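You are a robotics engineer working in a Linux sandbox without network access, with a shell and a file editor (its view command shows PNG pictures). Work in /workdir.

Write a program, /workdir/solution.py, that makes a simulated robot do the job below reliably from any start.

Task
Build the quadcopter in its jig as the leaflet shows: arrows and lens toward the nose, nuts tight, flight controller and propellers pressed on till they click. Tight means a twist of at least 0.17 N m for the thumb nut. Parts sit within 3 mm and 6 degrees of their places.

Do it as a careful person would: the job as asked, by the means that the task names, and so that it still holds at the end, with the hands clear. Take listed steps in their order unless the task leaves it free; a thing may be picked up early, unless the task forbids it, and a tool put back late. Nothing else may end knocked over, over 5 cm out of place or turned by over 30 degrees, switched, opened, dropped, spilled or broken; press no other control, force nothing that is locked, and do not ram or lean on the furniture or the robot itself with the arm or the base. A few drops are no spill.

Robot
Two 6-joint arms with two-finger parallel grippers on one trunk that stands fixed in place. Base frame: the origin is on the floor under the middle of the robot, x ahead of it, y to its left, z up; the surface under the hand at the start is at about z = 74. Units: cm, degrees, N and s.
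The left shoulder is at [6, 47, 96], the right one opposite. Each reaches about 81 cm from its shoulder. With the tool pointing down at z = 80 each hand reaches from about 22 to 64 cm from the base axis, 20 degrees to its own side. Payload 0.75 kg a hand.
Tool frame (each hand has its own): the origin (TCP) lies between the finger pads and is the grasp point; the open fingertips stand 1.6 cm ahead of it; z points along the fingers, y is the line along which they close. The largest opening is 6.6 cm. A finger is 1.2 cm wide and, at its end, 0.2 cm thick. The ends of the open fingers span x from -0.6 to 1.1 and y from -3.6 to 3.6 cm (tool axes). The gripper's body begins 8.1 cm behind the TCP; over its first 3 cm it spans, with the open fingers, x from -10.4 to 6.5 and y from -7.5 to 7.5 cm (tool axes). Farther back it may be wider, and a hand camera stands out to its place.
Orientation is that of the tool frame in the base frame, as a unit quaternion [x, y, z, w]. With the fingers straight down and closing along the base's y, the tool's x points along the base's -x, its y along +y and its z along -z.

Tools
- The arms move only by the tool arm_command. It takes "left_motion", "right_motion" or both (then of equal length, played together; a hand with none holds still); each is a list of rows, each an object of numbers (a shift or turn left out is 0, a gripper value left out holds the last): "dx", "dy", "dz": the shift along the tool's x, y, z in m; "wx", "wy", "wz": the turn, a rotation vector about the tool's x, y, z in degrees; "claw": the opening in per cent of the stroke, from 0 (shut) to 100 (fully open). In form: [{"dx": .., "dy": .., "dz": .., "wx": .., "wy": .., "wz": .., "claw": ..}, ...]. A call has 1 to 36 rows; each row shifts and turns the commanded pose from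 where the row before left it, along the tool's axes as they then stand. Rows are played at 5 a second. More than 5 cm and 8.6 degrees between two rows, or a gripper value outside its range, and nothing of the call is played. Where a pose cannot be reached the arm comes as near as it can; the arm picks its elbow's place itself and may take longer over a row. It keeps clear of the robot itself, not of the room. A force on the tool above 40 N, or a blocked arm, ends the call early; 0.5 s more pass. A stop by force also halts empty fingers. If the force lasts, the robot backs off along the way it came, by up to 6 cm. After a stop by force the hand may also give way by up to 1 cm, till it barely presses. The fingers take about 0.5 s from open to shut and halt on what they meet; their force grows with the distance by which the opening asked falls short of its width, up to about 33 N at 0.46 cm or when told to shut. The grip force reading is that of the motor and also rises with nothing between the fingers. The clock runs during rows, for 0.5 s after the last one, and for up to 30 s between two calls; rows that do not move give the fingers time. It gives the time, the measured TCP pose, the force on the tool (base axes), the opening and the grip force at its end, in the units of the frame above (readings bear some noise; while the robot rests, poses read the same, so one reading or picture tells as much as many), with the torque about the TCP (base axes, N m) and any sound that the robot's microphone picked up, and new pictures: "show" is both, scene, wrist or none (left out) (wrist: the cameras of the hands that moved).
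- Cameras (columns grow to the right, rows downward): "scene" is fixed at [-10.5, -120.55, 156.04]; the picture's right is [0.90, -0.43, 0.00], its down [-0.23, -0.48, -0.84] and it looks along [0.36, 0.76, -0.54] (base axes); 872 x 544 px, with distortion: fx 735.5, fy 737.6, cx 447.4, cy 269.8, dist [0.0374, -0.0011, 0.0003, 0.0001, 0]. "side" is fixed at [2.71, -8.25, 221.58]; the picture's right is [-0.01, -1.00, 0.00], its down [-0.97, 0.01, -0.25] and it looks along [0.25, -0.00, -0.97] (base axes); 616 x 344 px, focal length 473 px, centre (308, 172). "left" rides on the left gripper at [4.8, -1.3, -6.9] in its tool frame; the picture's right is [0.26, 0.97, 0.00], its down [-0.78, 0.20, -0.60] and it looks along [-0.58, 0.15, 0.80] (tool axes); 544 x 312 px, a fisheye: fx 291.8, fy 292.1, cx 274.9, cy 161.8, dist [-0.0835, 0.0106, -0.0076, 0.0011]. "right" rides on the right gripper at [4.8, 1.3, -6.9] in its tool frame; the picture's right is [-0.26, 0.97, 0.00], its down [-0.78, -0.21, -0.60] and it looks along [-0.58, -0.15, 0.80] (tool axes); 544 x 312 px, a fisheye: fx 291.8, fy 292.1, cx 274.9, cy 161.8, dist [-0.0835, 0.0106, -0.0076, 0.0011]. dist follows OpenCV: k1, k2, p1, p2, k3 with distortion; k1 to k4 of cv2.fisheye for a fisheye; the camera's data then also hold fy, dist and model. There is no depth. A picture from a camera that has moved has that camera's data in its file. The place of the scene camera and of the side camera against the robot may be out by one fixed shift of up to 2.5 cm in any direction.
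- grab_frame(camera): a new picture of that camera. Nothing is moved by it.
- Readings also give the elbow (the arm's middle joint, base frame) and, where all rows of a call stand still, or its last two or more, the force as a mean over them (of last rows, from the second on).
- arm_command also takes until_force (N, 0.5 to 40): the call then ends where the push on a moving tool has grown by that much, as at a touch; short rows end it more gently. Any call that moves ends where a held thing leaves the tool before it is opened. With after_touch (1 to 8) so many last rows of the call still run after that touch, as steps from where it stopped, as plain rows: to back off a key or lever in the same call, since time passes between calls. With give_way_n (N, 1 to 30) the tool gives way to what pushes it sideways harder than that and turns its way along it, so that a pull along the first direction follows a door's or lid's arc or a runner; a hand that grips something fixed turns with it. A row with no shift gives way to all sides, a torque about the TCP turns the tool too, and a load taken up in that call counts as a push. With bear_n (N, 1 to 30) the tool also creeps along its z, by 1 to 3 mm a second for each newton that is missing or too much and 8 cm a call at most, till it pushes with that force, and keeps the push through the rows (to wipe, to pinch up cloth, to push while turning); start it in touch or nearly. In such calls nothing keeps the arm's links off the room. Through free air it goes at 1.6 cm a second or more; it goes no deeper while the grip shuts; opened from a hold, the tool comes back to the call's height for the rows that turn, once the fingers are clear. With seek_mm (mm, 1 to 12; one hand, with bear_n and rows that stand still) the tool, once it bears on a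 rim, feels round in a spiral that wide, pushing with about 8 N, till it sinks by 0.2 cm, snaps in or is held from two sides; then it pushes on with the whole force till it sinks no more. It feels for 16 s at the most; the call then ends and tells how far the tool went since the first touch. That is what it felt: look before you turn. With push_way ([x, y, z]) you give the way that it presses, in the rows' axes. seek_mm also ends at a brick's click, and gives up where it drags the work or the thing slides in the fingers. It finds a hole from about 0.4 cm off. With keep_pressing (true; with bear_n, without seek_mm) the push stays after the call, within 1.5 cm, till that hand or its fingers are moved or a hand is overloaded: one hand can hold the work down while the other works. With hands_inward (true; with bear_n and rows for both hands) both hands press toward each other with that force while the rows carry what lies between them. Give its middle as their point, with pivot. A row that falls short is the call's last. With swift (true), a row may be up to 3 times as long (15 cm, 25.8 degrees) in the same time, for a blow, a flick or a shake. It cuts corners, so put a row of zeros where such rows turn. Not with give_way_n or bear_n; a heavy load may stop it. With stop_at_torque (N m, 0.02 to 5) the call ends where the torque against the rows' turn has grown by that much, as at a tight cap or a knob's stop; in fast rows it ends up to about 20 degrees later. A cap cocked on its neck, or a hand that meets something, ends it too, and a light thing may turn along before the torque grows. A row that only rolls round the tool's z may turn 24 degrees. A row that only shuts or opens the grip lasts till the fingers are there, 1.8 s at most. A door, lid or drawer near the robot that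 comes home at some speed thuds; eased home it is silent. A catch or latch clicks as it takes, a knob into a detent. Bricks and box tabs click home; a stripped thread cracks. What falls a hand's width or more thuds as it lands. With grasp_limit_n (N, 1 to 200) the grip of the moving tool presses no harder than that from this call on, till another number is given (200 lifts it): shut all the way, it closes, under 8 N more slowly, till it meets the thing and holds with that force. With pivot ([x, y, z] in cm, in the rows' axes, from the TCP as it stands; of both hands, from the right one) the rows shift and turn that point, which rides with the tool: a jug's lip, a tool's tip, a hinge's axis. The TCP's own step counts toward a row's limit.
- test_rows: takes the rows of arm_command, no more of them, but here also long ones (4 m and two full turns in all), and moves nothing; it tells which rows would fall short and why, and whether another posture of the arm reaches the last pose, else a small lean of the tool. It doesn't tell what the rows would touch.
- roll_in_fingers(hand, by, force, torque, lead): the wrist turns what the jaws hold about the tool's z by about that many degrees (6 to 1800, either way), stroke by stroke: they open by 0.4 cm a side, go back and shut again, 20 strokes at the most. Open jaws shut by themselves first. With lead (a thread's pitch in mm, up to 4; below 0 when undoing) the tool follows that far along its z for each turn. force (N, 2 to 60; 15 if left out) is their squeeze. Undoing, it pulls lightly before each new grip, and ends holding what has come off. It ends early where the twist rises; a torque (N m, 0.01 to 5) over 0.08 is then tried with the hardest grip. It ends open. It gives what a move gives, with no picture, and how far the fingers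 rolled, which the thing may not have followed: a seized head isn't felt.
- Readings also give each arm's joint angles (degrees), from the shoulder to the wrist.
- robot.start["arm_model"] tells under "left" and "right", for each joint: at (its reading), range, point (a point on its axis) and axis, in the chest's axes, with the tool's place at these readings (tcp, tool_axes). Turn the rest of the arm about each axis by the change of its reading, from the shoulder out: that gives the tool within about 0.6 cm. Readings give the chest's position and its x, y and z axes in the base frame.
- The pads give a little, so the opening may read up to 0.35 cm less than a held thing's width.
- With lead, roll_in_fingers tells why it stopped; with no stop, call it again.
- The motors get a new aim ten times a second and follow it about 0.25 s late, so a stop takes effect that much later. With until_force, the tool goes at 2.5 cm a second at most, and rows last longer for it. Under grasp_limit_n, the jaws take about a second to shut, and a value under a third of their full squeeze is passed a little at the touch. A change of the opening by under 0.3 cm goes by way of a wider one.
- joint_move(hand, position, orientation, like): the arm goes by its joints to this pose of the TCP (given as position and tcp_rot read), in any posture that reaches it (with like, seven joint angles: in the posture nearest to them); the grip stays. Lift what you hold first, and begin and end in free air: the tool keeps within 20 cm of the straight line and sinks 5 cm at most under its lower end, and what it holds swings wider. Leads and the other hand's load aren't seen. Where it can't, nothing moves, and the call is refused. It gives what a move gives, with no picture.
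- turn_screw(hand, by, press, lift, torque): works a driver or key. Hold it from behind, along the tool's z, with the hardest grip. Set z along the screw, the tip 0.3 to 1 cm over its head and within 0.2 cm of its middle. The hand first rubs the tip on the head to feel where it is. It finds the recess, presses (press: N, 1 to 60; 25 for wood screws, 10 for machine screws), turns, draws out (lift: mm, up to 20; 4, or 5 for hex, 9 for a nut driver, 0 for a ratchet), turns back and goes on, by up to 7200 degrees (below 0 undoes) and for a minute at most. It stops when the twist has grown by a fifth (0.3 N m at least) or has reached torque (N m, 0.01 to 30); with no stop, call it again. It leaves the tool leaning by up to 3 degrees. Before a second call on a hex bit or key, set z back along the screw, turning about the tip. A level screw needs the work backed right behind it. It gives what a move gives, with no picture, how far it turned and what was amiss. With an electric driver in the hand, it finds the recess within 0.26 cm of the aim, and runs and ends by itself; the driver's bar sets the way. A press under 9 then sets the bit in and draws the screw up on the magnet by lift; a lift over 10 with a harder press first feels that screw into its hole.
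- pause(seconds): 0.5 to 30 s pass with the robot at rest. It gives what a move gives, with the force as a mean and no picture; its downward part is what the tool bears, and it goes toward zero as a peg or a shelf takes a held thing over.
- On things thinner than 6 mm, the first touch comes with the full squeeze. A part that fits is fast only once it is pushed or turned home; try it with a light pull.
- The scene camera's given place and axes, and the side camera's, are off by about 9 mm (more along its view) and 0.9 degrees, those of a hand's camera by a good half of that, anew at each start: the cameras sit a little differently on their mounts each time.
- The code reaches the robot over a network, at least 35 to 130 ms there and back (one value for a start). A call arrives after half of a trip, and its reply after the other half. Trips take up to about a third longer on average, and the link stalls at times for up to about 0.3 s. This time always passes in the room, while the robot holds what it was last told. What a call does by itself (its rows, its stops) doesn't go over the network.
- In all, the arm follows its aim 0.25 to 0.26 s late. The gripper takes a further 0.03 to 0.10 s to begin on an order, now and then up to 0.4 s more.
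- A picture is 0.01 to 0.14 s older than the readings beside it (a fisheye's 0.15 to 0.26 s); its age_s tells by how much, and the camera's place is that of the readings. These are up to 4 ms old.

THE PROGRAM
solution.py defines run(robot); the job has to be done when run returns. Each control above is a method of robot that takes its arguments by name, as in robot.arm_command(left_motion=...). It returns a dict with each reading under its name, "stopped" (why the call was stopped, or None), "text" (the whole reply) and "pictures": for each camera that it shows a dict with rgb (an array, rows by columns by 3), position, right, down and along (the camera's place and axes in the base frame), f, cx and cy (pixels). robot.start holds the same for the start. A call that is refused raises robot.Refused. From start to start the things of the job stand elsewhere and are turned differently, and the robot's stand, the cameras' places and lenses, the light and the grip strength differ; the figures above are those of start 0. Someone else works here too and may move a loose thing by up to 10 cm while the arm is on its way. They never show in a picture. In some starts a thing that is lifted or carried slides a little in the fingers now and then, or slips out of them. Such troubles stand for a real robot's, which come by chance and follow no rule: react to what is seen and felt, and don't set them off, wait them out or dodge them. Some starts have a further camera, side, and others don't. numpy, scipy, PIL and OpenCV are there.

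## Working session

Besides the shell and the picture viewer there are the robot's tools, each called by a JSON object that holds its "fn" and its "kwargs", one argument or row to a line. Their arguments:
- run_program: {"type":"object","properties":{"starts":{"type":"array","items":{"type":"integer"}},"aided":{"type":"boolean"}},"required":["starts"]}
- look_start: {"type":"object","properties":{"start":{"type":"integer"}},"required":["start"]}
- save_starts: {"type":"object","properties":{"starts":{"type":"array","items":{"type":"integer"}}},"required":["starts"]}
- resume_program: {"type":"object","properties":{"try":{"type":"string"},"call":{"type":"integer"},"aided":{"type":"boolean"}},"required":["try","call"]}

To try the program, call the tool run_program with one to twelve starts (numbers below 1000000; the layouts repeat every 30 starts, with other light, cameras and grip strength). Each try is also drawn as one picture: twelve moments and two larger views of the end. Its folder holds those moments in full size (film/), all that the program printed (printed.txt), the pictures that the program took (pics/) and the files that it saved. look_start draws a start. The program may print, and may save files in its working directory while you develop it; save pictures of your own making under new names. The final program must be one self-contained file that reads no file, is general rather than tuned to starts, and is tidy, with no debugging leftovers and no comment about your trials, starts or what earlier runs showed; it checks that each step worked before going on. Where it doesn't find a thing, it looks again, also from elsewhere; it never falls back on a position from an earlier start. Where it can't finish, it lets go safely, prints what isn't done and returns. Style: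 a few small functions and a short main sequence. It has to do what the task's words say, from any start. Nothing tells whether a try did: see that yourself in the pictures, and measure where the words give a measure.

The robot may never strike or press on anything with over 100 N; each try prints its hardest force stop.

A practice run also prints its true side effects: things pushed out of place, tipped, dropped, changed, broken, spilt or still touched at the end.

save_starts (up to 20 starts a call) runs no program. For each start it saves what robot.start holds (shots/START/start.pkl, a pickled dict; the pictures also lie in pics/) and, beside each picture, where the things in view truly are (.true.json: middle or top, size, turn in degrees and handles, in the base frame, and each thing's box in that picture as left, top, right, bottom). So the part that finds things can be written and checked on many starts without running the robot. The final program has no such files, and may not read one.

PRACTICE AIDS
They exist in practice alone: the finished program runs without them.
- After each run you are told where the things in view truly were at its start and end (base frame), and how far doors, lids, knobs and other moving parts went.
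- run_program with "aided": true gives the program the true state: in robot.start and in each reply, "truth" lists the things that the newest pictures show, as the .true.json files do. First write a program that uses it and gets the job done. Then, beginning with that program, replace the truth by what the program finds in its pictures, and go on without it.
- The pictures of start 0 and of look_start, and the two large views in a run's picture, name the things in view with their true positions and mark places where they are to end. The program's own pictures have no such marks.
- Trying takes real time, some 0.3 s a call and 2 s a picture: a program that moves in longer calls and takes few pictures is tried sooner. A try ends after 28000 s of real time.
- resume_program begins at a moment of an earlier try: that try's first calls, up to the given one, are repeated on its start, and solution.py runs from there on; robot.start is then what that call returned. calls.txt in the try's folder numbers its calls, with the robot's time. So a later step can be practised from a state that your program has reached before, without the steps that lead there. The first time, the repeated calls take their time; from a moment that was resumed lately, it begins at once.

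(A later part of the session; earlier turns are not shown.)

```bash
cd /workdir; cat src/a_head.py src/e_arm.py src/f_space.py
```

```text
"""Builds the quadcopter in its jig, guided by the two hand cameras.

Lengths are in cm, angles in degrees, poses are 4 x 4 matrices. Every part has a 3-D model whose
edges are fitted to the pictures: on the table to grasp it, in the fingers to know how it is held,
and on the jig to check that it sits. The jig, fitted in the same way, tells where the hand truly is.
"""
import itertools
from collections import Counter
from functools import lru_cache

import cv2
import numpy as np
from scipy.optimize import least_squares
from scipy.spatial import ConvexHull
from scipy.spatial.transform import Rotation

inv, norm = np.linalg.inv, np.linalg.norm


class Mishap(Exception):
    """A step has failed, but may be tried again."""


class Lost(Mishap):
    """A part has to be looked for anew."""

    def __init__(self, thing, why):
        super().__init__(f'a {thing.name} {why}')
        self.thing = thing


# ---------------------------------------------------------------- poses

def rot(axis, degrees):
    c, s = np.cos(np.radians(degrees)), np.sin(np.radians(degrees))
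    i, j, k = {'x': (0, 1, 2), 'y': (1, 2, 0), 'z': (2, 0, 1)}[axis]
    R = np.zeros((*c.shape, 3, 3))
    R[..., i, i], R[..., j, j], R[..., j, k], R[..., k, j], R[..., k, k] = 1, c, -s, s, c
    return R


def pose(position=(0, 0, 0), R=np.eye(3)):
    T = np.eye(4)
    T[:3, :3], T[:3, 3] = R, position
    return T


def flat(x, y, z, yaw=0.0):
    return pose((x, y, z), rot('z', yaw))


def lifted(T, height):
    return pose((0, 0, height)) @ T


def backed(T, way):
    return T @ pose((0, 0, -way))


def move(T, points):
    return np.asarray(points, float) @ T[:3, :3].T + T[:3, 3]


def from_vector(v):
    """The pose that shifts by v[:3] and turns by the rotation vector v[3:]."""
    return pose(v[:3], cv2.Rodrigues(np.radians(np.asarray(v[3:], float)))[0])


def to_vector(T):
    return np.r_[T[:3, 3], Rotation.from_matrix(T[:3, :3]).as_rotvec(degrees=True)]


def blend(A, B, share):
    return A @ from_vector(to_vector(inv(A) @ B) * share)


def yaw_of(T):
    return np.degrees(np.arctan2(T[1, 0], T[0, 0]))


def tilt_of(T):
    return np.degrees(np.arccos(np.clip(abs(T[2, 2]), 0, 1)))


def wrapped(degrees, period=360):
    return (degrees + period / 2) % period - period / 2


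def unit(v):
    return v / (norm(v, axis=-1, keepdims=True) + 1e-12)



# ---------------------------------------------------------------- the arms

SHOULDERS = {'left': np.array([6.0, 47, 96]), 'right': np.array([6.0, -47, 96])}
READING_SIGNS = {'left': np.array([-1, 1, 1, -1, 1, -1]), 'right': np.ones(6)}
LIMITS = np.array([[-110, -60, 30, -130, 10, -170], [110, 69, 160, 130, 120, 170]])
# An arm's errors: the joints' offsets, their give under weight and the camera's mount.
ERROR_DOUBT = np.r_[[4.0] * 6, 0, [0.3] * 4, 0, [0.5] * 6] + 1e-3
SAG = np.array([0, -1.42, -1.1, -1.0, -1.0, 0])
FRICTION, LOADED_FRICTION = np.array([0.27, 0.1, 0.15, 0.1, 0.12, 0.22]), np.array([0, 0.78, 0.45, 0, 0, 0])
OPEN = 6.6


def chain(side, q):
    """The tool's pose, and a point and the axis of each joint."""
    turret = rot('z', q[0])
    upper = turret @ rot('y', q[1])
    fore = upper @ rot('y', q[2] - 90)
    rolled = fore @ rot('x', q[3])
    hand = rolled @ rot('y', q[4])
    shoulder = SHOULDERS[side]
    elbow = shoulder + upper @ (6, 0, 30)
    wrist = elbow + 30 * fore[:, 0]
    return (pose(wrist + 20 * hand[:, 0], hand @ rot('x', q[5]) @ rot('y', 90)),
            np.array([shoulder, shoulder, elbow, wrist, wrist, wrist]),
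            np.array([turret[:, 2], turret[:, 1], turret[:, 1], fore[:, 0], rolled[:, 1], hand[:, 0]]))


def forward(side, q):
    return chain(side, q)[0]


def backward(side, T):
    """The joint angles for one pose of the tool or for many; nan beyond reach."""
    x, y, z = wrist = np.moveaxis(T[..., :3, 3] - 20 * T[..., :3, 2] - SHOULDERS[side], -1, 0)
    reach, upper, crank = norm(wrist, axis=0), np.hypot(6, 30), np.degrees(np.arctan2(6, 30))
    reach = np.where((reach > 5) & (reach < upper + 30), reach, np.nan)
    turn = np.degrees(np.arctan2(y, x))
    lean = np.degrees(np.arctan2(np.hypot(x, y), z) - np.arccos((upper ** 2 + reach ** 2 - 900) / (2 * upper * reach))) - crank
    bend = np.degrees(np.arccos((reach ** 2 - upper ** 2 - 900) / (60 * upper))) + crank
    M = np.moveaxis(rot('y', 90 - lean - bend) @ rot('z', -turn) @ T[..., :3, :3] @ rot('y', -90), (-2, -1), (0, 1))
    hand = np.degrees([np.arctan2(M[1, 0], -M[2, 0]), np.arccos(np.clip(M[0, 0], -1, 1)), np.arctan2(M[0, 1], M[0, 2])])
    return np.stack([turn, lean, bend, *hand], -1)


def jacobian(side, q, point):
    """How a point of the tool shifts and turns with each degree of each joint, in base axes."""
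    _, origins, axes = chain(side, q)
    return np.r_[np.radians(np.cross(axes, point - origins).T), axes.T]


def levers(side, q):
    """The lever that the hand's weight has on each joint; about 1 for the outstretched arm."""
    return -jacobian(side, q, move(forward(side, q), (0, 0, -10)))[2]


def true_joints(side, raw, errors):
    return raw + errors[:6] + errors[6:12] * levers(side, raw)


class Hand:
    """One arm. raw is what its motors read, aim what they were told and q where the joints truly are."""

    def __init__(self, robot, side):
        self.robot, self.side = robot, side
        self.errors, self.sightings, self.heading, self.gain = np.zeros(18), [], np.zeros(6), 1.0
        self.parked, self.load, self.grip, self.held, self.clicked, self.pops = False, None, None, None, False, []
        self.read(robot.start)
        self.aim = self.raw
        self.mount = inv(forward(side, self.raw)) @ View(robot.start['pictures'][side]).T

    def read(self, reply):
        side = self.side
        raw = np.delete(reply[f'{side}_joint angles'], 2) * READING_SIGNS[side]
        told, T = pose(reply[f'{side}_position'], Rotation.from_quat(reply[f'{side}_tcp_rot']).as_matrix()), forward(side, raw)
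        miss = np.r_[told[:3, 3] - T[:3, 3], to_vector(told @ inv(T))[3:]]
        weight = np.array([8, 8, 8, 1, 1, 1])
        J = jacobian(side, raw, T[:3, 3]) * weight[:, None]
        self.raw = raw + np.linalg.solve(J.T @ J + np.eye(6), J.T @ (miss * weight))
        self.opening, self.reply = reply[f'{side}_width'], reply
        self.hear(str(reply.get('heard')), told[:2, 3])

    def hear(self, sounds, place):
        """Notes a click, and where the hand was when something that had clicked popped loose."""
        if sounds not in ('None', ''): print('    HEARD', sounds); NOTES.extend(['pop'] * ('pop' in sounds))  #D
        if 'snap' in sounds or 'click' in sounds:
            self.clicked, self.pops = True, [pop for pop in self.pops if norm(pop - place) > 2]
        if 'pop' in sounds:
            self.pops.append(place)

    @property
    def q(self):
        return true_joints(self.side, self.raw, self.errors)

    @property
    def T(self):
        return self.pose(self.q)

    @property
    def camera(self):
        """The camera's pose in the tool's frame."""
        return self.mount @ from_vector(self.errors[12:])

    def pose(self, q):
        return forward(self.side, q)

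    def camera_at(self, raw):
        return self.pose(true_joints(self.side, raw, self.errors)) @ self.camera

    def to_raw(self, q):
        return q - self.errors[:6] - self.errors[6:12] * levers(self.side, q - self.errors[:6])

    def margins(self, T):
        """How far each joint is from its limits with the tool at these poses."""
        q = backward(self.side, T)
        low, high = LIMITS[0] + np.maximum(self.errors[:6], 0), LIMITS[1] + np.minimum(self.errors[:6], 0)
        return np.nan_to_num(np.minimum(q - low, high - q), nan=-1)

    def reach(self, T):
        return backward(self.side, T) if self.margins(T).min() > 0 else None

    def strain(self, T):
        """How awkward these poses of the tool are; inf beyond reach."""
        margins = self.margins(T)
        tight = np.maximum(1 - margins / (10, 5, 17, 10, 20, 8), 0)
        return np.where(margins.min(-1) > 0, (4 * tight ** 2 + 6 * tight ** 8).sum(-1), np.inf)

    def lead(self, q, heading):
        """How far the aim must lie ahead of joints that move this way, against weight and friction."""
        lever = levers(self.side, q)
        return SAG * lever + heading * (FRICTION + LOADED_FRICTION * abs(lever))

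    def send(self, tool, **arguments):
        """Makes a call, and raises a mishap if it was cut short or the load has gone."""
        self.read(getattr(self.robot, tool)(**arguments))
        trouble = self.reply['stopped'] or ''
        if trouble:
            self.aim = self.raw + self.lead(self.q, 0)
        if self.load and (self.opening < self.grip.width - 0.5 or 'left the tool' in trouble):
            thing, self.load = self.load, None
            thing.T = self.T @ self.held
            raise Lost(thing, 'slipped out')
        if trouble:
            raise Mishap(trouble)

    def play(self, aims, opening=None, rest=0, **options):
        """Leads the motors through some aims, in rows as long as the robot allows."""
        poses, start, turn = [forward(self.side, self.aim)], self.aim, 20 if options.get('swift') else 8
        for aim in aims:
            length = to_vector(inv(poses[-1]) @ forward(self.side, aim))
            count = int(max(norm(length[:3]) / 4.5, norm(length[3:]) / turn, (abs(aim - start) / (8, 8, 8, 8, 8, turn)).max())) + 1
            while True:
                part = [forward(self.side, q) for q in np.linspace(start, aim, count + 1)]
                steps = np.array([to_vector(inv(a) @ b) for a, b in itertools.pairwise(part)])
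                if norm(steps[:, :3], axis=1).max() < 4.9 and norm(steps[:, 3:], axis=1).max() < turn + 0.5:
                    break
                count += 1
            poses, start = poses + part[1:], aim
        poses += poses[-1:] * max(rest, len(poses) == 1)
        steps = [to_vector(inv(a) @ b) / (100, 100, 100, 1, 1, 1) for a, b in itertools.pairwise(poses)]
        rows = [dict(zip(('dx', 'dy', 'dz', 'wx', 'wy', 'wz'), step.round(7).tolist())) for step in steps]
        if opening is not None:
            rows[0]['claw'] = float(np.clip(100 * opening / OPEN, 0, 100))
        self.aim = start
        for first in range(0, len(rows), 36):
            self.send('arm_command', **{f'{self.side}_motion': rows[first:first + 36]}, **options)

    def follow(self, path, **options):
        """Moves the true joints along a path."""
        aims, last = [], self.q
        for q in path:
            self.heading = np.where(abs(q - last) > 0.02, np.sign(q - last), self.heading)
            aims.append(self.to_raw(q) + self.lead(q, self.heading))
            last = q
        self.play(aims, **options)

    def line(self, goal, step=1.0, **options):
        """Moves the tool straight to a pose, by about one step a row."""
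        start = self.T
        way = to_vector(inv(start) @ goal)
        count = int(max(norm(way[:3]), norm(way[3:]) / 4) / step) + 1
        path = backward(self.side, np.array([blend(start, goal, (k + 1) / count) for k in range(count)]))
        self.follow(path[np.isfinite(path).all(1)], **options)

    def fingers(self, opening, **options):
        self.play([], opening=opening, rest=2, **options)

    def jump(self, aim):
        """Gives the motors an aim outright, which is more exact than rows that add up to it."""
        T, before, self.aim = forward(self.side, aim), self.aim, aim
        try:
            self.send('joint_move', hand=self.side, position=T[:3, 3].tolist(),
                      orientation=Rotation.from_matrix(T[:3, :3]).as_quat().tolist(),
                      like=np.insert(aim * READING_SIGNS[self.side], 2, 0).tolist())
        except self.robot.Refused:
            NOTES.append('refused')  #D
            self.aim = before
            self.play([aim])

    def step(self, goal, steady=False):
        """A short exact move of the tool; when steady, the arm doesn't swing sideways."""
        q = backward(self.side, goal)
        if not np.isfinite(q).all():
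            raise Mishap('a pose is out of reach')
        self.heading = np.sign(q - self.q) * (abs(q - self.q) > 0.03)
        self.heading[0] *= not steady
        self.jump(self.to_raw(q) + self.lead(q, self.heading))

    def close_in(self, goal, tolerance=0.13):
        """Comes down on a pose, and again with a better aim for as long as the tool ends off it."""
        bias = np.zeros(3)
        for slack in (0, 0.05, 0.1, 0.15):
            self.step(pose((0, 0, 0.9) - bias) @ goal)
            self.step(pose(-bias) @ goal)
            miss = (self.T - goal)[:3, 3]
            print('    miss', (10 * miss).round(1))  #D
            if abs(miss).max() < tolerance + slack:
                return
            bias = np.clip(bias + 0.6 * miss, -0.3, 0.3)
        if norm(miss) > 0.45:
            raise Mishap('something is in the way of the fingers')

    def relax(self):
        """Takes back whatever push the arm has, without moving it."""
        self.jump(self.raw + self.lead(self.q, 0))

    def look(self):
        self.play([], rest=1, show='wrist')
        view = View(self.reply['pictures'][self.side], self.gain)
        view.raw, view.opening, self.gain = self.raw, self.opening, view.gain
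        return self.locate(view)

    def locate(self, view):
        """Gives one of this hand's pictures its pose and the fingers' mask, by all that is known of the arm now."""
        view.T = self.camera_at(view.raw)
        view.hide(fingers_model(round(view.opening, 1)), inv(self.camera), 3 if self.errors.any() else 14)
        return view


# ---------------------------------------------------------------- keeping clear

@lru_cache(maxsize=64)
def surface(model, spacing):
    """Points spread over a model's faces."""
    points = []
    for solid in model.solids:
        for corners in solid.points[solid.faces]:
            n = int(norm(corners - np.roll(corners, 1, 0), axis=1).max() / spacing * 2) + 1
            points.append(np.array([(i, j, n - i - j) for i in range(n + 1) for j in range(n + 1 - i)]) @ corners / n)
    points = np.concatenate(points)
    return points[np.unique(np.rint(points / spacing), axis=0, return_index=True)[1]]


GRIPPER = Model(box(-2.6, 3.1, -7.5, 7.5, -10.5, -7.8, 'black'), box(-10.5, -2, -3.1, 3.1, -14, -9.5, 'black'),
                box(-3.5, 3.5, -3.5, 3.5, -23, -10.5, 'black'),
                Solid([(x, y, z) for x, z in ((3, -7.6), (5.2, -6.2), (6.7, -7.5), (5.5, -9.5)) for y in (-2.6, 2.6)], 'black'))
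TRUNK_EDGE = np.array([18, 88])  # x and z
BODY = surface(GRIPPER, 1.1)
FINGERS = np.r_[surface(Model(*fingers_model(0.02).solids[::2]), 0.25), surface(Model(*fingers_model(0.02).solids[1::2]), 0.7)]


def gripper_points(opening):
    return np.r_[FINGERS + np.sign(FINGERS[:, 1:2]) * (0, opening / 2, 0), BODY]


def clearance(points, bodies, enough=3.0, floor=TABLE):
    """The least distance of some points from the table, the robot's trunk and some bodies."""
    least = min(enough, points[:, 2].min() - floor, (points[:, ::2] - TRUNK_EDGE).max(1).min())
    for model, T in bodies:
        local = move(inv(T), points)
        local = local[((local > model.low - least) & (local < model.high + least)).all(1)] if least > 0 else local[:0]
        for solid, centre, radius in zip(model.solids, model.centres, model.radii) if len(local) else ():
            near = local[norm(local - centre, axis=1) < radius + least]
            if len(near):
                least = min(least, (near @ solid.planes[:, :3].T + solid.planes[:, 3]).max(1).min())
    return least


def raised(hand, q, height):
    """The posture with the tool higher up and drawn in as far as that needs."""
    T = lifted(forward(hand.side, q), height)
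    inward = unit((SHOULDERS[hand.side] - T[:3, 3]) * (1, 1, 0))
    postures = (backward(hand.side, pose(inward * way) @ T) for way in (0, height / 3, height))
    return next((p for p in postures if p[2] > min(q[2], 30) - 1 and p[4] > 5), q - (0, height, 0, 0, 0, 0))


def route(hand, goal, bodies, points):
    """Postures that lead to the goal with as much room as its two ends leave."""
    def room(q):
        return clearance(move(hand.pose(q), points), bodies)

    def worst(path):
        steps = [np.linspace(a, b, int(abs(b - a).max() / 2.5) + 3)[1:-1] for a, b in itertools.pairwise(path)]
        return min(room(q) - min(3.0, *(near + 0.2 * norm(q - end) for end, near in ends)) for q in np.concatenate(steps))

    ends, tried = [(q, room(q)) for q in (hand.q, goal)], []
    for up, down in ((0, 0), (4, 0), (0, 4), (4, 4), (8, 8), (14, 14), (22, 22)):
        path = [hand.q] + [raised(hand, q, height) for q, height in ((hand.q, up), (goal, down)) if height] + [goal]
        tried.append((worst(path), path[1:]))
        if tried[-1][0] > -0.3:
            break
    return max(tried, key=lambda item: item[0])[1]


def viewpoints(hand, point, distances, leans=(0, 20, 40), swings=(0,), rolls=range(-180, 180, 30)):
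    """Postures in which the camera sees a point past the fingers, with their distance and lean."""
    sight = inv(pose(hand.camera[:3, 3], rot('y', -22)))
    bearing = np.degrees(np.arctan2(*(np.asarray(point) - SHOULDERS[hand.side])[1::-1]))
    for distance, lean, swing, roll in itertools.product(distances, leans, swings, rolls):
        R = rot('z', bearing + swing) @ rot('y', 180 - lean) @ rot('z', roll)
        q = hand.reach(pose(point - distance * R[:, 2], R) @ sight)
        if q is not None:
            yield q, distance, lean
```

```bash
cd /workdir; cat src/g_survey.py src/h_parts.py
```

```text
# ---------------------------------------------------------------- learning the arms' errors and the table

UNEXPLORED = (Model(box(20, 95, -75, 75, 0, 7, 'table'),
                    Solid([(x, y, z) for x, z in ((60, 0), (70, 30), (95, 30), (95, 0)) for y in (-45, 45)], 'white')),
              flat(0, 0, TABLE))


class Kind:
    """How things of one kind lie about: their yaws, the doubt in their pose, and by which turns they may topple."""

    def __init__(self, yaws, doubt=(0.3, 0.3, 0.15, 1, 1, 6), rest=np.eye(4), foot=(0, 0, 0), step=1, falls=()):
        self.yaws, self.doubt, self.rest, self.foot, self.step, self.falls = yaws, doubt, rest, foot, step, falls


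ANY_YAW, SQUARE = range(0, 360, 8), range(-16, 17, 2)
FIXED, ROUND = (0.3, 0.3, 0.02, 0.1, 0.1, 3), (0.3, 0.3, 0.15, 1, 1, 0.01)
KINDS = dict(
    jig=Kind(SQUARE), leaflet=Kind(SQUARE, FIXED, step=3), rack=Kind(SQUARE, FIXED, step=2), rail=Kind(SQUARE, FIXED, step=2),
    arm=Kind(range(0, 360, 4), (0.3, 0.3, 0.6, 6, 4, 3), pose((0, 0, 0.6), rot('y', -4.5)), (MOTOR, 0, 0),
             falls=rot('y', -4) @ rot('x', [92, -92])),
    propeller=Kind(range(0, 180, 4), (0.3, 0.3, 0.15, 3, 4, 3), step=2),
    board=Kind(ANY_YAW), controller=Kind(ANY_YAW), plate=Kind(range(0, 90, 6)),
    camera=Kind(ANY_YAW, (0.3, 0.3, 0.15, 1, 1, 12), falls=rot('y', [90])),
    spacer=Kind([0], ROUND, falls=rot('y', [90])), nut=Kind([0], ROUND, falls=rot('y', [48, 90, 180])))


class Thing:
    def __init__(self, name, T):
        self.name, self.model, self.T, self.source = name, MODELS[name], T, T
        self.doubted = self.centred = False
        self.kind, self.fixed, self.mounted = name.split()[-1], name in ('jig', 'leaflet', 'rack', 'rail'), name == 'jig'
        self.reset_doubt()

    def reset_doubt(self):
        self.doubt = np.diag(np.maximum(KINDS[self.kind].doubt, self.toppled * np.array([0.3, 0.3, 0.3, 6, 6, 0])) ** 2)

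    @property
    def toppled(self):
        return self.T[2, 2] < 0.9

    @property
    def body(self):
        return self.model, self.T

    @property
    def middle(self):
        return move(self.T, (self.model.low + self.model.high) / 2)


class Bench:
    """The two hands and all that is known to be on the table. filled tells what is in each seat."""

    def __init__(self, robot):
        self.hands = [Hand(robot, side) for side in ('left', 'right')]
        self.jig, self.things, self.filled, self.bare = None, [], {}, np.zeros(CELLS, bool)
        self.lost, self.setbacks, self.random = [], 0, np.random.default_rng(0)
        self.troubles = Mishap, robot.Refused, ValueError, ArithmeticError

    def bodies(self, *without):
        return [thing.body for thing in self.things if thing not in without] or [UNEXPLORED]

    def go(self, hand, goal, opening=None):
        """Takes a hand to a posture, with the other one out of the way."""
        if goal is None:
            raise Mishap('a pose is out of reach')
        other = self.hands[hand is self.hands[0]]
        if not other.parked:
            self.park(other)
        self.travel(hand, goal, opening)

    def travel(self, hand, goal, opening=None):
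        points = gripper_points(OPEN if opening is not None else hand.opening)
        if hand.load:
            points = np.r_[points, move(hand.held, surface(hand.load.model, 0.7))]
        hand.follow(route(hand, goal, self.bodies(hand.load), points), opening=opening, swift=not hand.load)
        hand.jump(hand.aim)
        hand.parked = False

    def park(self, hand):
        self.travel(hand, np.array([35 if hand.side == 'left' else -35, -15, 110, 0, 70, 0.0]))
        hand.parked = True

    def clear_viewpoints(self, hand, point, *args, **options):
        points, bodies = gripper_points(OPEN), self.bodies()
        return [item for item in viewpoints(hand, point, *args, **options)
                if clearance(move(hand.pose(item[0]), points), bodies) > 2]

    def look_at(self, hand, point, distance):
        """A picture of a point from about this distance, as steep and as soon as can be had."""
        options = self.clear_viewpoints(hand, point, distance * np.array([1, 1.2, 1.5]), leans=(10, 25, 40, 50))
        if options:
            costs = [abs(q - hand.q).max() / 8 + far + lean / 2 + 20 * (abs(q - hand.q).max() < 10) for q, far, lean in options]
            self.go(hand, options[np.argmin(costs + self.random.uniform(0, 5, len(costs)))][0], OPEN)
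            return hand.look()


def calibrate(bench):
    """Finds the errors of both arms, and the jig's place, that explain all sightings of the jig."""
    def residuals(x):
        jig, found = inv(flat(x[0], x[1], TABLE, x[2])), []
        for hand, errors in zip(bench.hands, x[3:].reshape(2, -1) * ERROR_DOUBT):
            hand.errors = errors
            found += [weight @ to_vector(jig @ hand.camera_at(raw) @ seen) for raw, seen, weight in hand.sightings]
        return np.concatenate([x[3:], *found])

    start = np.r_[bench.jig.T[:2, 3], yaw_of(bench.jig.T), *(hand.errors / ERROR_DOUBT for hand in bench.hands)]
    x = least_squares(residuals, start, loss='soft_l1', f_scale=3, max_nfev=25, ftol=1e-4).x
    bench.jig.T = flat(x[0], x[1], TABLE, x[2])
    residuals(x)


def sight_jig(bench, hand, view):
    """Looks for the jig in a picture and, if it is there, notes how it lies to the camera."""
    def guesses():
        if bench.jig:
            yield bench.jig.T
        for _, T in Mosaic([view]).search(MODELS['jig'], np.eye(4), range(-12, 13, 4), np.ones(CELLS), 2, step=3):
            yield T

    for T in guesses():
        for reach, spread in ((36, 2.5), (14, 1.0), (6, 0.5)):
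            fit = Fit(view, [(MODELS['jig'], T)], T, spread * np.array([1, 1, 1, 2, 2, 2]), reach=reach)
            T = fit.T
        if fit.score > 0.45 and fit.count > 150:
            bench.jig = bench.jig or Thing('jig', T)
            doubt = 4 * fit.doubt + np.diag(np.array([0.03, 0.03, 0.03, 0.06, 0.06, 0.06]) ** 2)
            hand.sightings.append((view.raw, inv(view.T) @ T, np.linalg.cholesky(inv(doubt)).T))
            return True
    return False


def learn_arm(bench, hand):
    """Views the jig from many postures to learn where the hand truly is; gives the pictures."""
    views, way = [], np.sign(SHOULDERS[hand.side][1])
    for y in (0, -10, 10, -20, 20):
        middle = bench.jig.T[:3, 3] if bench.jig else np.array([48, 4 * way, TABLE])
        views.append(bench.look_at(hand, middle + (0, way * y, 0), 34))
        if views[-1] and sight_jig(bench, hand, views[-1]):
            break
    else:
        raise Mishap('the jig was not found')
    calibrate(bench)
    options = bench.clear_viewpoints(hand, bench.jig.T[:3, 3], (22, 30, 42), (10, 30, 50), (-35, 0, 35), range(-150, 151, 60))
    postures, chosen = np.array([q for q, _, _ in options]), [hand.q]
    for _ in range(9):
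        apart = norm((postures[:, None] - chosen) / (20, 15, 25, 30, 30, 130), axis=2).min(1)
        chosen.append(postures[apart.argmax()])
    for q in sorted(chosen[1:], key=lambda q: q[5] * np.sign(-hand.q[5] or 1)):
        bench.go(hand, q, OPEN)
        views.append(hand.look())
        if sight_jig(bench, hand, views[-1]):
            calibrate(bench)
    if len(hand.sightings) < 5:
        raise Mishap('the jig was not seen well enough')
    return [view for view in views if view]


def learn_arms(bench):
    views = [(hand, view) for hand in bench.hands for view in learn_arm(bench, hand)]
    return [hand.locate(view) for hand, view in views]


# ---------------------------------------------------------------- finding the parts

FIXTURES = ['leaflet', 'rack', 'rail']
PARTS = (['orange arm', 'silver arm', 'orange propeller', 'white propeller'] * 2 + ['spacer', 'nut'] * 4
         + ['power board', 'flight controller', 'camera', 'top plate'])
VIEW_DOUBT, NUDGE = (np.diag(np.square(doubt)) for doubt in ((0.15, 0.15, 0.1, 0.2, 0.2, 0.3), (1, 1, 0.1, 0.2, 0.2, 0.3)))


def observe(thing, view, others, reach=10):
    """Corrects a thing's pose from a picture that shows it, with a wider search if it fits badly; gives the score."""
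    fit = Fit(view, [thing.body], thing.T, thing.doubt + VIEW_DOUBT, others, reach, 2.0)
    if fit.score < 0.45 and reach > 10:
        wide = Fit(view, [thing.body], thing.T, thing.doubt + NUDGE, others, 2 * reach, 2.0)
        fit = wide if wide.score > max(fit.score + 0.15, 0.45) else fit
    if fit.score > 0.33 and fit.count > 20:
        thing.T, thing.doubt = flat(*fit.T[:2, 3], TABLE, yaw_of(fit.T)) if thing.fixed else fit.T, 3 * fit.doubt
    return fit.score


def confirm(thing, views, others):
    """Fits a thing to the pictures that show it best and tells how well they bear it out."""
    corners = move(thing.T, surface(thing.model, thing.model.radii.max() / 3))
    corners = corners[corners[:, 2] < corners[:, 2].min() + 8]

    def worth(view):
        way = view.T[:3, 3] - corners.mean(0)
        return view.sees(view.pixels(corners)).mean() ** 2 * unit(way)[2] / norm(way)

    best = [view for view in sorted(views, key=worth)[-4:] if worth(view) > 0.003][::-1]
    scores = sorted(observe(thing, view, others) for view in best)
    return np.mean(scores[-2:]) if scores else 0.0


def resting(model, R):
    """The pose of a model that lies on the ground, turned this way."""
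    return pose((0, 0, -(model.ends @ R[2]).min()), R)


def candidates(mosaic, name, allowed, count, toppled):
    """Places where the mosaic may show a thing of this name, as (score, thing)."""
    kind, model = KINDS[name.split()[-1]], MODELS[name]
    for rest, yaws in [(kind.rest, kind.yaws), *((resting(model, R), range(0, 360, 6)) for R in kind.falls if toppled)]:
        for score, T in mosaic.search(model, rest, yaws, allowed, count, kind.step):
            yield score, Thing(name, lifted(T, min(mosaic.ground[cells_of(move(T, kind.foot))], 1.3)))


def likelihood(thing, views, others):
    """How well some pictures bear a thing out; less so if it has toppled, or only fits at another height."""
    height = thing.middle[2]
    agreement = confirm(thing, views, others)
    return agreement ** 2 * (1 - 0.15 * thing.toppled) * (1 - 0.3 * (abs(thing.middle[2] - height) > 2 * KINDS[thing.kind].doubt[2]))


def identify(bench, mosaic, views, names, allowed, guesses=()):
    """Finds the things named in some pictures, by the mosaic or among some guesses, and adds them to the bench."""
    names, taken, found, bodies = list(names), np.zeros(CELLS, bool), [], bench.bodies()
    options = [(0.7, thing) for thing in guesses if thing.name in names]
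    for name, wanted in Counter(names).items():
        count = 3 if name in FIXTURES else 4 * wanted + 6
        options += candidates(mosaic, name, allowed & (mosaic.ground < 1.5), count, bench.setbacks > 0)
    ranked = [(score * likelihood(thing, views, bodies), thing) for score, thing in options]
    for merit, thing in sorted(ranked, key=lambda item: -item[0]):
        thing.merit = merit,  #D
        if merit < 0.085 or thing.name not in names:
            continue
        area = plan_of(*thing.body)[1] >= 0
        known = any(other.name == thing.name and norm(other.middle - thing.middle) < 1.2 for other in bench.things)
        buried = (mosaic.ground[area] > 1.5).sum() > 0.3 * area.sum() or clearance(thing.middle[None], bodies, 1, 0) < 0.3
        if taken[area].sum() < 0.3 * area.sum() and not known and (thing in guesses or not buried):
            taken |= area
            names.remove(thing.name)
            found.append(thing)
    print('   found', [(t.name, round(float(t.merit[0]), 2), t.middle.round(1).tolist(), round(tilt_of(t.T))) for t in found], 'missing', names)  #D
    for thing in found:
        mosaic.explain(*thing.body)
    bench.things += found


def missing(bench, names):
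    return list((Counter(names) - Counter(thing.name for thing in bench.things)).elements())


def scan(bench, area, views, enough):
    """Adds pictures to some views till each place of an area has been seen well enough."""
    places = on_table(cell_centres()[::15, ::15][area[::15, ::15]])
    lack = np.full(len(places), float(enough)) - sum(sight(view, places)[1] for view in views)
    for hand in sorted(bench.hands, key=lambda hand: hand.parked):
        while len(todo := places[(lack > 0) & (places[:, 1] * np.sign(SHOULDERS[hand.side][1]) > -4)]):
            crowds = norm(todo[:, None] - todo, axis=2) < 12
            point = todo[crowds[(crowds.sum(1) - 0.4 * norm(todo - hand.T[:3, 3], axis=1)).argmax()]].mean(0)
            lack -= 0.4 * enough * (norm(places - point, axis=1) < max(8, norm(todo - point, axis=1).min() + 3))
            if view := bench.look_at(hand, point, 28):
                views.append(view)
                lack -= sight(view, places)[1]


def find(bench, views, area, guesses=()):
    """Looks in some pictures of an area for all that is missing."""
    mosaic = Mosaic(views)
    for thing in bench.things:
        mosaic.explain(*thing.body)
    if fixtures := missing(bench, FIXTURES):
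        identify(bench, mosaic, views, fixtures, area)
    identify(bench, mosaic, views, missing(bench, PARTS), area, guesses)
    bench.bare[area] = mosaic.bare()[area]


def loose(bench, name=None):
    return [thing for thing in bench.things if not (thing.fixed or thing.mounted) and name in (None, thing.name)]


def survey(bench, views=()):
    """Scans all that the hands can reach and finds the loose parts anew; scans again if some are missing."""
    places = cell_centres()
    beyond = np.minimum(*(norm(places - shoulder[:2], axis=2) for shoulder in SHOULDERS.values())) - 75
    beyond, views = np.max([beyond, 25 - places[..., 0], abs(places[..., 1]) - 64], axis=0), list(views)
    for enough in (0.9, 2.2):
        scan(bench, beyond < 0, views, enough)
        guesses = [Thing(thing.name, thing.T) for thing in loose(bench)]
        bench.things = [thing for thing in bench.things if thing.fixed or thing.mounted] or [bench.jig]
        find(bench, views, beyond < 6, guesses)
        if not missing(bench, PARTS):
            break
```

```bash
cd /workdir; cat src/i_grips.py src/k_job.py
```

```text
# ---------------------------------------------------------------- choosing a grip

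class Hold:
    """Where the fingers may take a part: between which heights, how wide it is there, and from which sides.

    Only a fine hold will do for mounting it.
    """

    def __init__(self, tip, top, width, azimuths, x=0.0, slides=(0,), leans=(0,), cost=0.0, fine=True):
        self.tip, self.top, self.width, self.x, self.cost, self.fine = tip, top, width, x, cost, fine
        self.azimuths, self.leans, self.slides = azimuths, leans, slides

    def tool(self, azimuth, tilt, lean, slide):
        """The tool's pose in the part's frame."""
        R = rot('x', lean) @ rot('y', 180 - tilt)
        tips = [(R @ (x, y, FINGERTIP))[2] for x in (-0.08, 0.88) for y in (-self.width / 2, self.width / 2)]
        height = self.tip - min(tips) if abs(tilt) <= 120 else self.top - 0.1 - max(tips)
        pad = R @ (PAD_MIDDLE, 0, FINGERTIP - (self.top - self.tip) / 2)
        return flat(self.x, 0, 0, azimuth) @ pose((slide - pad[0], -pad[1], height), R)


FINGERTIP, PAD_MIDDLE = 1.65, 0.28
ALL_ROUND, ACROSS, ASKEW = range(0, 360, 15), (0, 180), (15, -15, 28, -28, 165, -165, 152, -152)
LEANS = (9, -9, 16, -16, 23, -23)
TILTS = (0, 7, -7, 13, -13, 19, -19, 24, -24, 29, -29, 34, -34, 39, -39, 43, 46)
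STEEP_TILTS = tuple(way * tilt for way in (1, -1) for tilt in (47, 52, 60, 75, 90, 105, 120, 128, 133, 138))
ON_TABLE = dict(arm=pose((0, 0, 0.3), rot('y', -6.75)))
HOLDS = dict(
    arm=[Hold(0.05, 0.5, 1.4, ACROSS, x=0.3), Hold(0.05, 0.5, 1.4, ACROSS, x=-1.1, cost=2),
         Hold(0.7, 2.27, 2.74, ALL_ROUND, x=MOTOR, fine=False)],
    board=[Hold(0.38, 1.15, 3.7, ACROSS, slides=(0, 0.9, -0.9)), Hold(0.38, 1.15, 3.7, (90, 270), slides=(1.35, -1.2), cost=3)],
    controller=[Hold(0.25, 1.2, 3.6, (0, 90, 180, 270), slides=(0, 0.8, -0.8)),
                Hold(0.25, 1.2, 5.0, (45, 135, 225, 315), cost=12, fine=False)],
    camera=[Hold(1.45, 2.8, 2.36, ACROSS), Hold(1.2, 2.8, 2.36, ACROSS, leans=LEANS, cost=3, fine=False)],
    spacer=[Hold(1.55, 2.6, 1.28, ALL_ROUND)],
    plate=[Hold(0.38, 1.17, 2.48, ALL_ROUND)],
    nut=[Hold(0.42, 1.6, 2.16, ALL_ROUND)],
    propeller=[Hold(0.45, 1.49, 1.6, ACROSS), Hold(1.0, 1.49, 1.6, ACROSS, cost=4, fine=False),
               Hold(0.35, 1.49, 1.6, ACROSS, leans=LEANS, cost=3, fine=False),
               Hold(0.35, 1.49, 1.6, ASKEW, leans=(0, 12, -12, 23, -23), cost=6, fine=False),
               Hold(0.35, 1.49, 1.6, (42, -42, 138, -138), leans=(12, -12, 23, -23), cost=16, fine=False)])


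class Grip:
    """A hand's hold on a part; tool is the tool's pose in the part's frame."""

    def __init__(self, hand, tool, width, cost=0.0, fine=False):
        self.hand, self.tool, self.width, self.cost, self.fine = hand, tool, width, cost, fine


def grips_of(bench, kind, tilts=TILTS):
    """All grips on a kind of part. After a setback chance has a say in their cost, so that another one is tried."""
    return [Grip(hand, hold.tool(azimuth, tilt, lean, slide), hold.width,
                 hold.cost + abs(tilt) / 6 + abs(lean) / 3 + abs(slide) + bench.random.uniform(0, 3 * bench.setbacks), hold.fine)
            for hand in bench.hands for hold in HOLDS[kind]
            for azimuth, tilt, lean, slide in itertools.product(hold.azimuths, tilts, hold.leans, hold.slides)]


def finger_room(tool, width, bodies):
    """The room beside a part of this width for each finger; 0 where the hand doesn't fit."""
    if clearance(move(tool, BODY), bodies, 1.0) < 0.9:
        return 0.0
    for gap in (1.0, 0.7, 0.45, 0.25):
        points = [move(lifted(tool, 0.15 + up), gripper_points(width + 2 * way)[:len(FINGERS)] + (shift, 0, 0))
                  for up, way, shift in ((0, gap, gap / 3), (0, gap, -gap / 3), (0, 0, gap / 3), (0, 0, -gap / 3), (1, gap, 0))]
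        if clearance(np.concatenate(points), bodies, 0.3) > 0.02:
            return gap
    return 0.0


class Holding:
    """What each grip costs with a part at each of some poses, given as (cost, pose), and lifted off them."""

    def __init__(self, grips, places, lift, bodies, usable=True):
        self.grips, self.poses, self.bodies = grips, np.array([T for _, T in places]), bodies
        self.costs, self.checked, self.rooms = np.full((len(places), len(grips)), np.inf), set(), {}
        for hand in {grip.hand for grip in grips}:
            own = np.flatnonzero(np.array([grip.hand is hand for grip in grips]) & usable)
            for batch in np.array_split(own, len(own) * len(places) // 30000 + 1) if len(own) else ():
                tools = self.poses[:, None] @ np.array([grips[k].tool for k in batch])
                upward, widths = tools[..., 2, :], np.array([grips[k].width for k in batch])
                tips = upward @ (0.4, 0, FINGERTIP, 1) - abs(upward[..., 0]) * 0.48 - abs(upward[..., 1]) * (widths / 2 + 0.25)
                strain = np.maximum(hand.strain(tools), hand.strain(lifted(tools, lift)))
                self.costs[:, batch] = np.where((upward[..., 2] < -0.55) & (tips > TABLE - 0.15), strain, np.inf)
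        self.costs += np.array([cost for cost, _ in places])[:, None] + [grip.cost / 2 for grip in grips]

    @property
    def least(self):
        return self.costs.min(0)

    def cheapest(self):
        while not self.final(self.least.argmin()):
            pass
        return self.least.min()

    def best(self):
        """The cheapest grip, if any will do."""
        return self.grips[self.least.argmin()] if self.cheapest() < np.inf else None

    def final(self, k, place=None):
        """Whether a grip's cost allows for the room around the part yet; from now on it does."""
        place = self.costs[:, k].argmin() if place is None else place
        if (place, k) in self.checked:
            return True
        tool, width = self.poses[place] @ self.grips[k].tool, self.grips[k].width
        key = width, (tool + 1e-6).round(2).tobytes()
        if key not in self.rooms:
            self.rooms[key] = finger_room(tool, width, self.bodies)
        self.costs[place, k] += 3 * (1 - self.rooms[key]) ** 2 if self.rooms[key] else np.inf
        self.checked.add((place, k))
        return False


def plan_direct(sources, targets):
    """The cheapest way from one of the sources to one of the targets: cost, both their numbers, grip and goal."""
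    while True:
        starts, ends = (np.array([holding.least for holding in holdings]) for holdings in (sources, targets))
        totals = starts.min(0) + ends.min(0)
        k = totals.argmin()
        i, j = starts[:, k].argmin(), ends[:, k].argmin()
        if totals[k] == np.inf or (sources[i].final(k) and targets[j].final(k)):
            return totals[k], i, j, sources[i].grips[k], targets[j].poses[targets[j].costs[:, k].argmin()]


def plan_relay(source, target, spots, bodies):
    """The cheapest spot to set a part down on for a new grip: cost, the first grip and that spot."""
    legs = []
    for end in (source, target):
        usable = np.flatnonzero(end.least < np.inf)
        if not len(usable) or not spots:
            return np.inf, None, None
        legs.append((end, usable, Holding([end.grips[k] for k in usable], spots, 4, bodies)))
    while True:
        costs = [middle.costs + end.least[usable] for end, usable, middle in legs]
        totals = costs[0].min(1) + costs[1].min(1)
        spot = totals.argmin()
        chosen = [cost[spot].argmin() for cost in costs]
        if totals[spot] == np.inf or all(end.final(usable[k]) and middle.final(k, spot) for (end, usable, middle), k in zip(legs, chosen)):
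            return totals[spot], legs[0][2].grips[chosen[0]], spots[spot][1]


def free_spots(bench, thing, bodies, lying=None):
    """Poses on the bare table or the jig's board with room for a part, upright or lying so, as (cost, pose)."""
    ground = np.max([plan_of(*body)[0] for body in bodies], axis=0)
    inside = cv2.erode(bench.bare.astype(np.uint8), np.ones((9, 9))) > 0
    rest = ON_TABLE.get(thing.kind, np.eye(4)) if lying is None else resting(thing.model, lying)
    outline, spots = move(rest, surface(thing.model, 0.6)), []
    for level in (0, BOARD):
        room = cv2.distanceTransform((inside & (abs(ground - level) < 0.02)).astype(np.uint8), cv2.DIST_L2, 3) * CELL
        places = cell_centres()[::10, ::10][room[::10, ::10] > 1.2]
        places = places[norm(places - bench.jig.T[:2, 3], axis=1) < 38]
        for yaw in range(0, 360, 60 if lying is None and len(KINDS[thing.kind].yaws) == 1 else 15):
            least = room[cells_of(places[:, None] + (outline @ rot('z', yaw).T)[:, :2])].min(1)
            spots += [(0.3 * max(3 - near, 0) ** 2 + level + norm(place - bench.jig.T[:2, 3]) / 40,
                       flat(*place, TABLE + level, yaw) @ rest) for place, near in zip(places, least) if near > 0.7]
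    return spots


# ---------------------------------------------------------------- the places of the parts

class Seat:
    """A part's place in the jig. The part meets its guide at entry above that, and is led travel down it."""

    def __init__(self, name, x, y, z, yaw=0, entry=None, travel=None, turns=(0,), carrier=None):
        self.name, self.T, self.turns, self.carrier = name, flat(x, y, z, yaw), turns, carrier
        self.entry = entry or POST_TOP - z
        self.travel = travel or self.entry

    def goals(self, jig):
        unlike_leaflet = 14 if 'propeller' in self.name else 0
        return [(unlike_leaflet * (turn % 180 > 0), jig @ self.T @ flat(0, 0, 0, turn)) for turn in self.turns]


# In the leaflet's order. A part that sits on a carrier clicks onto it.
STEPS = [
    [Seat('silver arm' if a == b else 'orange arm', POST * a, POST * b, DECK, np.degrees(np.arctan2(b, a))) for a, b in CORNERS],
    [Seat('power board', 0, 0, DECK + 0.5)],
    [Seat('flight controller', 0, 0, DECK + 1.65, entry=0.4, carrier='board')],
    [Seat('camera', -5.215, 0, DECK, entry=1.0)],
    [Seat('spacer', POST * a, POST * b, DECK + 0.75, travel=2.6, turns=ALL_ROUND) for a, b in CORNERS],
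    [Seat('top plate', 0, 0, DECK + 3.35, turns=(0, 90, 180, 270))],
    [Seat('nut', POST * a, POST * b, DECK + 3.6, travel=0.24, turns=ALL_ROUND) for a, b in CORNERS],
    [Seat('white propeller' if a == b else 'orange propeller', 9 * a, 9 * b, DECK + 2.48, -45 * a * b, entry=0.93,
          turns=ALL_ROUND, carrier='arm') for a, b in CORNERS]]
SEATS = [seat for step in STEPS for seat in step]


# ---------------------------------------------------------------- the job

MOST_MOVES, MOST_SETBACKS = 90, 11
PROPELLER_BERTH, HAND_BERTH = Model(box(-7, 7, -1.7, 1.7, -0.3, 2.2, 'white')), Model(cylinder(7, 0, 2, 'white'))


def taking(bench, grips, thing, coming=(), usable=True):
    return Holding(grips, [(0, thing.T)], 3, [*bench.bodies(thing), *coming], usable)


def seating(bench, grips, seat):
    return Holding(grips, seat.goals(bench.jig.T), seat.entry + 1.5, bench.bodies(*loose(bench)), [grip.fine for grip in grips])


def relay(bench, thing, seats, coming=(), limit=np.inf):
    """Moves a part to a free spot from which it can go to one of some seats, within a limit of cost; tells whether it did.

    A toppled part that can't be stood up as it lies is first laid another way round.
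    """
    grips = grips_of(bench, thing.kind, TILTS + STEEP_TILTS * int(thing.toppled))
    bodies = [*bench.bodies(thing), *coming]
    source, spots = taking(bench, grips, thing), free_spots(bench, thing, bodies)

    def plans():
        for seat in (seat for seat in seats if seat.name == thing.name):
            yield plan_relay(source, seating(bench, grips, seat), spots, bodies)
        if thing.toppled and spots:
            halfway = free_spots(bench, thing, bodies, thing.T[:3, :3] if thing.T[2, 2] > -0.5 else rot('y', 90))
            yield plan_relay(source, Holding(grips, spots[::11], 4, bodies), halfway[::5], bodies)

    for cost, grip, spot in plans():
        if cost < limit:
            print('  relay', thing.name, thing.T[:2, 3].round(1), round(cost, 1), grip.hand.side, round(tilt_of(thing.T @ grip.tool)), to_vector(spot).round(1))  #D
            pick(bench, thing, grip)
            set_down(bench, grip.hand, spot)
            return True
    return False


def built_by(bench, name):
    """The bodies on the jig once the step of a part is done; with a berth round the propellers, as a touch may pop them."""
    last = next(k for k, step in enumerate(STEPS) if name in {seat.name for seat in step})
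    return [(PROPELLER_BERTH if seat.carrier == 'arm' else MODELS[seat.name], bench.jig.T @ seat.T)
            for step in STEPS[:last + 1] for seat in step]


def bring_out(bench):
    """Moves a part that the growing quadcopter would cover or hem in; tells whether there was one."""
    for thing in (thing for thing in loose(bench) if thing.kind != 'arm'):
        grips, coming = grips_of(bench, thing.kind), built_by(bench, thing.name)
        now, later = taking(bench, grips, thing).cheapest(), taking(bench, grips, thing, coming).cheapest()
        if (later > max(now + 1, 5) or covered(*thing.body, coming)) and relay(bench, thing, SEATS, coming):
            return True
    return False


def in_the_way(bench, thing, grip, goal):
    """The loose parts that a part at its goal would cover, or that it or the hand on it would meet."""
    points = np.r_[move(goal, surface(thing.model, 0.7)), move(goal @ grip.tool, gripper_points(grip.width + 1))]
    return [other for other in loose(bench) if other is not thing
            and (clearance(points, [other.body], 1, 0) < 0.5 or covered(*other.body, [(thing.model, goal)]))]


def make_room(bench, thing, seats):
    """Moves a loose part that keeps another from being taken or handed over; tells whether there was one."""
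    grips, bodies = grips_of(bench, thing.kind, TILTS + STEEP_TILTS * int(thing.toppled)), bench.bodies(*loose(bench))
    source, spots = Holding(grips, [(0, thing.T)], 3, bodies), free_spots(bench, thing, bodies)
    for seat in (seat for seat in seats if seat.name == thing.name):
        _, grip, spot = plan_relay(source, seating(bench, grips, seat), spots, bodies)
        places = (thing.T, spot) if grip else ()
        others = [other for T in places for other in in_the_way(bench, thing, grip, T)]
        if any(relay(bench, other, SEATS, [(HAND_BERTH, pose(T[:3, 3])) for T in places]) for other in others):
            return True
    return False


def finish_begun(bench, seats):
    """Fastens a part that a mishap has left on its seat; tells whether there was one."""
    for seat in seats:
        goal = bench.jig.T @ seat.T
        for thing in loose(bench, seat.name):
            on_seat = norm((thing.T - lifted(goal, THREAD / 2))[:3, 3]) < 0.6 and thing.T[2, 2] > 0.99
            if on_seat and thing.kind == 'nut':
                screw_down(bench, thing, seat, goal)
                return True
            if on_seat and seat.carrier and (len(seat.turns) > 1 or abs(yaw_of(inv(goal) @ thing.T)) < 6):
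                note_done(bench, thing, seat, goal @ flat(0, 0, 0, yaw_of(inv(goal) @ thing.T)))
                thing.doubted = True
                return True
    return False


def centre_arms(bench):
    """Sees to it that the arms, which the work on the frame jogs, point at the propellers' places."""
    grips = [grip for grip in grips_of(bench, 'arm') if not grip.fine]
    for arm in (thing for thing in bench.filled.values() if thing.kind == 'arm' and not thing.centred):
        arm.centred = True
        if grip := taking(bench, grips, arm).best():
            print('  centre', arm.name, grip.hand.side, round(tilt_of(grip.tool)), round(yaw_of(grip.tool)))  #D
            centre_arm(bench, arm, grip)


def advance(bench, seats):
    """Makes the next move toward filling some seats."""
    if finish_begun(bench, seats) or (not bench.filled and bring_out(bench)):
        return
    if seats[0].carrier == 'arm':
        centre_arms(bench)
    grips, plans = grips_of(bench, seats[0].name.split()[-1]), []
    for name in dict.fromkeys(seat.name for seat in seats if loose(bench, seat.name)):
        things, own = loose(bench, name), [seat for seat in seats if seat.name == name]
        cost, i, j, grip, goal = plan_direct([taking(bench, grips, thing, usable=not thing.toppled) for thing in things],
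                                             [seating(bench, grips, seat) for seat in own])
        plans.append((cost, things[i], own[j], grip, goal))
    if not plans:
        bench.setbacks += 2
        raise Mishap(f'no {seats[0].name} is to be seen')
    cost, thing, seat, grip, goal = min(plans, key=lambda plan: plan[0])
    if cost == np.inf:
        wanted = [thing for thing in loose(bench) if thing.name in {seat.name for seat in seats}]
        if not any(way(bench, thing, seats) for way in (relay, make_room) for thing in wanted):
            raise Mishap(f'no way was found to bring a {seat.name} to its place')
        return
    if cost > 7 and relay(bench, thing, [seat], limit=cost - 2):
        return
    if any(relay(bench, other, SEATS, [(thing.model, goal)]) for other in in_the_way(bench, thing, grip, goal)):
        return
    print('  mount', thing.name, thing.T[:2, 3].round(1), round(cost, 1), grip.hand.side, round(tilt_of(grip.tool)), to_vector(inv(bench.jig.T) @ goal).round(1))  #D
    pick(bench, thing, grip)
    mount(bench, grip.hand, seat, goal)


def doubted_seats(bench):
    """The seats whose parts may have popped loose: those near where a pop was heard, or else all that click."""
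    clicked = [thing for seat, thing in bench.filled.items() if seat.carrier]
    for hand in bench.hands:
        while hand.pops:
            place = hand.pops.pop()
            for thing in [thing for thing in clicked if norm(thing.T[:2, 3] - place) < 3] or clicked:
                thing.doubted = True
    return [seat for seat, thing in bench.filled.items() if thing.doubted]


def press_again(bench, seat):
    """Presses a part onto its carrier once more. If it doesn't click, it was still fast."""
    thing = bench.filled[seat]
    goal, grips = thing.T, grips_of(bench, thing.kind)
    grip = taking(bench, grips, thing, usable=[grip.fine for grip in grips]).best()
    if not grip:
        print(f'A pop was heard, but the {thing.name} is out of reach and was not pressed again.')
        thing.doubted = False
        return
    print('  again', thing.name, grip.hand.side, round(tilt_of(grip.tool))); NOTES.append('again')  #D
    grasp(bench, thing, grip)
    grip.hand.clicked = False
    press_home(grip.hand, load_pose(grip.hand), (0.4, 0.8, 1.2))
    thing.doubted = False
    let_go(bench, grip.hand, thing)
    check_seat(bench, grip.hand, thing, seat, goal)


def put_aside(bench, hand):
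    """Sets the load down on the handiest free spot, or else where it came from."""
    thing = hand.load
    draw_up(bench, hand)
    bodies = bench.bodies(thing)
    spots = Holding([hand.grip], [*free_spots(bench, thing, bodies), (20, thing.source)], 8, bodies)
    spot = spots.poses[spots.costs.argmin()] if spots.best() else thing.source
    level_load(bench, hand, spot)
    set_down(bench, hand, spot)


def free_hands(bench):
    """Leaves both hands empty and above the work."""
    for hand in bench.hands:
        if hand.load:
            put_aside(bench, hand)
        elif hand.T[2, 3] < TABLE + 11:
            hand.relax()
            hand.fingers(hand.opening + 0.7)
            hand.line(lifted(hand.T, 5))


def find_again(bench, thing):
    """Looks for a lost part round its last place and on the open seats."""
    away = norm(cell_centres() - thing.middle[:2], axis=2)
    views, yaws = [], len(KINDS[thing.kind].yaws)
    guesses = [Thing(thing.name, T) for T in [thing.T] + [
        lifted(goal, THREAD / 2) for seat in SEATS if seat.name == thing.name and seat not in bench.filled
        for _, goal in seat.goals(bench.jig.T)[:min(yaws, 12)]]]
    guesses[0].doubt = np.diag(np.square([0.4, 0.4, 0.4, 5, 5, 6]))
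    scan(bench, (away < 11) & (cell_centres()[..., 0] > 24), views, 1.8)
    find(bench, views, away < 17, guesses)


def open_seats(bench):
    """The empty seats of the leaflet's first unfinished step."""
    return next((seats for step in STEPS if (seats := [seat for seat in step if seat not in bench.filled])), [])


def recover(bench):
    """Gets ready to go on after a mishap."""
    free_hands(bench)
    while bench.lost:
        find_again(bench, bench.lost[-1])
        bench.lost.pop()
    needed = {seat.name for seat in open_seats(bench)}
    if bench.things and (bench.setbacks % 4 == 0 or needed & set(missing(bench, PARTS))):
        survey(bench)


def note_mishap(bench, mishap):
    print('Trying again:', mishap)
    if isinstance(mishap, Lost) and mishap.thing in bench.things:
        bench.things.remove(mishap.thing)
        bench.filled = {seat: thing for seat, thing in bench.filled.items() if thing is not mishap.thing}
        bench.lost.append(mishap.thing)
    bench.setbacks += 1
    checkpoint(bench, f'MISHAP {mishap}')  #D
    if not isinstance(mishap, Mishap): traceback.print_exc(file=TRACE)  #D


def build(bench):
    """Fills the seats in the leaflet's order, and gets over mishaps on the way."""
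    troubled = False
    for _ in range(MOST_MOVES):
        try:
            if troubled:
                recover(bench)
            troubled = False
            if not bench.things:
                survey(bench, learn_arms(bench))
            checkpoint(bench, f'ready {len(bench.filled)}')  #D
            if seats := doubted_seats(bench):
                press_again(bench, seats[0])
            elif seats := open_seats(bench):
                advance(bench, seats)
            else:
                return
        except bench.troubles as mishap:
            note_mishap(bench, mishap)
            troubled = True
            if bench.setbacks > MOST_SETBACKS:
                return


def withdraw(bench):
    for _ in range(3):
        try:
            free_hands(bench)
            for hand in sorted(bench.hands, key=lambda hand: hand.parked):
                bench.park(hand)
            return
        except bench.troubles as mishap:
            print('Trying again:', mishap)


def run(robot):
    bench = Bench(robot)
    try:
        build(bench)
    finally:
        withdraw(bench)
    undone = [seat.name for seat in SEATS if seat not in bench.filled or seat in doubted_seats(bench)]
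    print('Not done: ' + ', '.join(undone) if undone else 'The quadcopter is built.')
```

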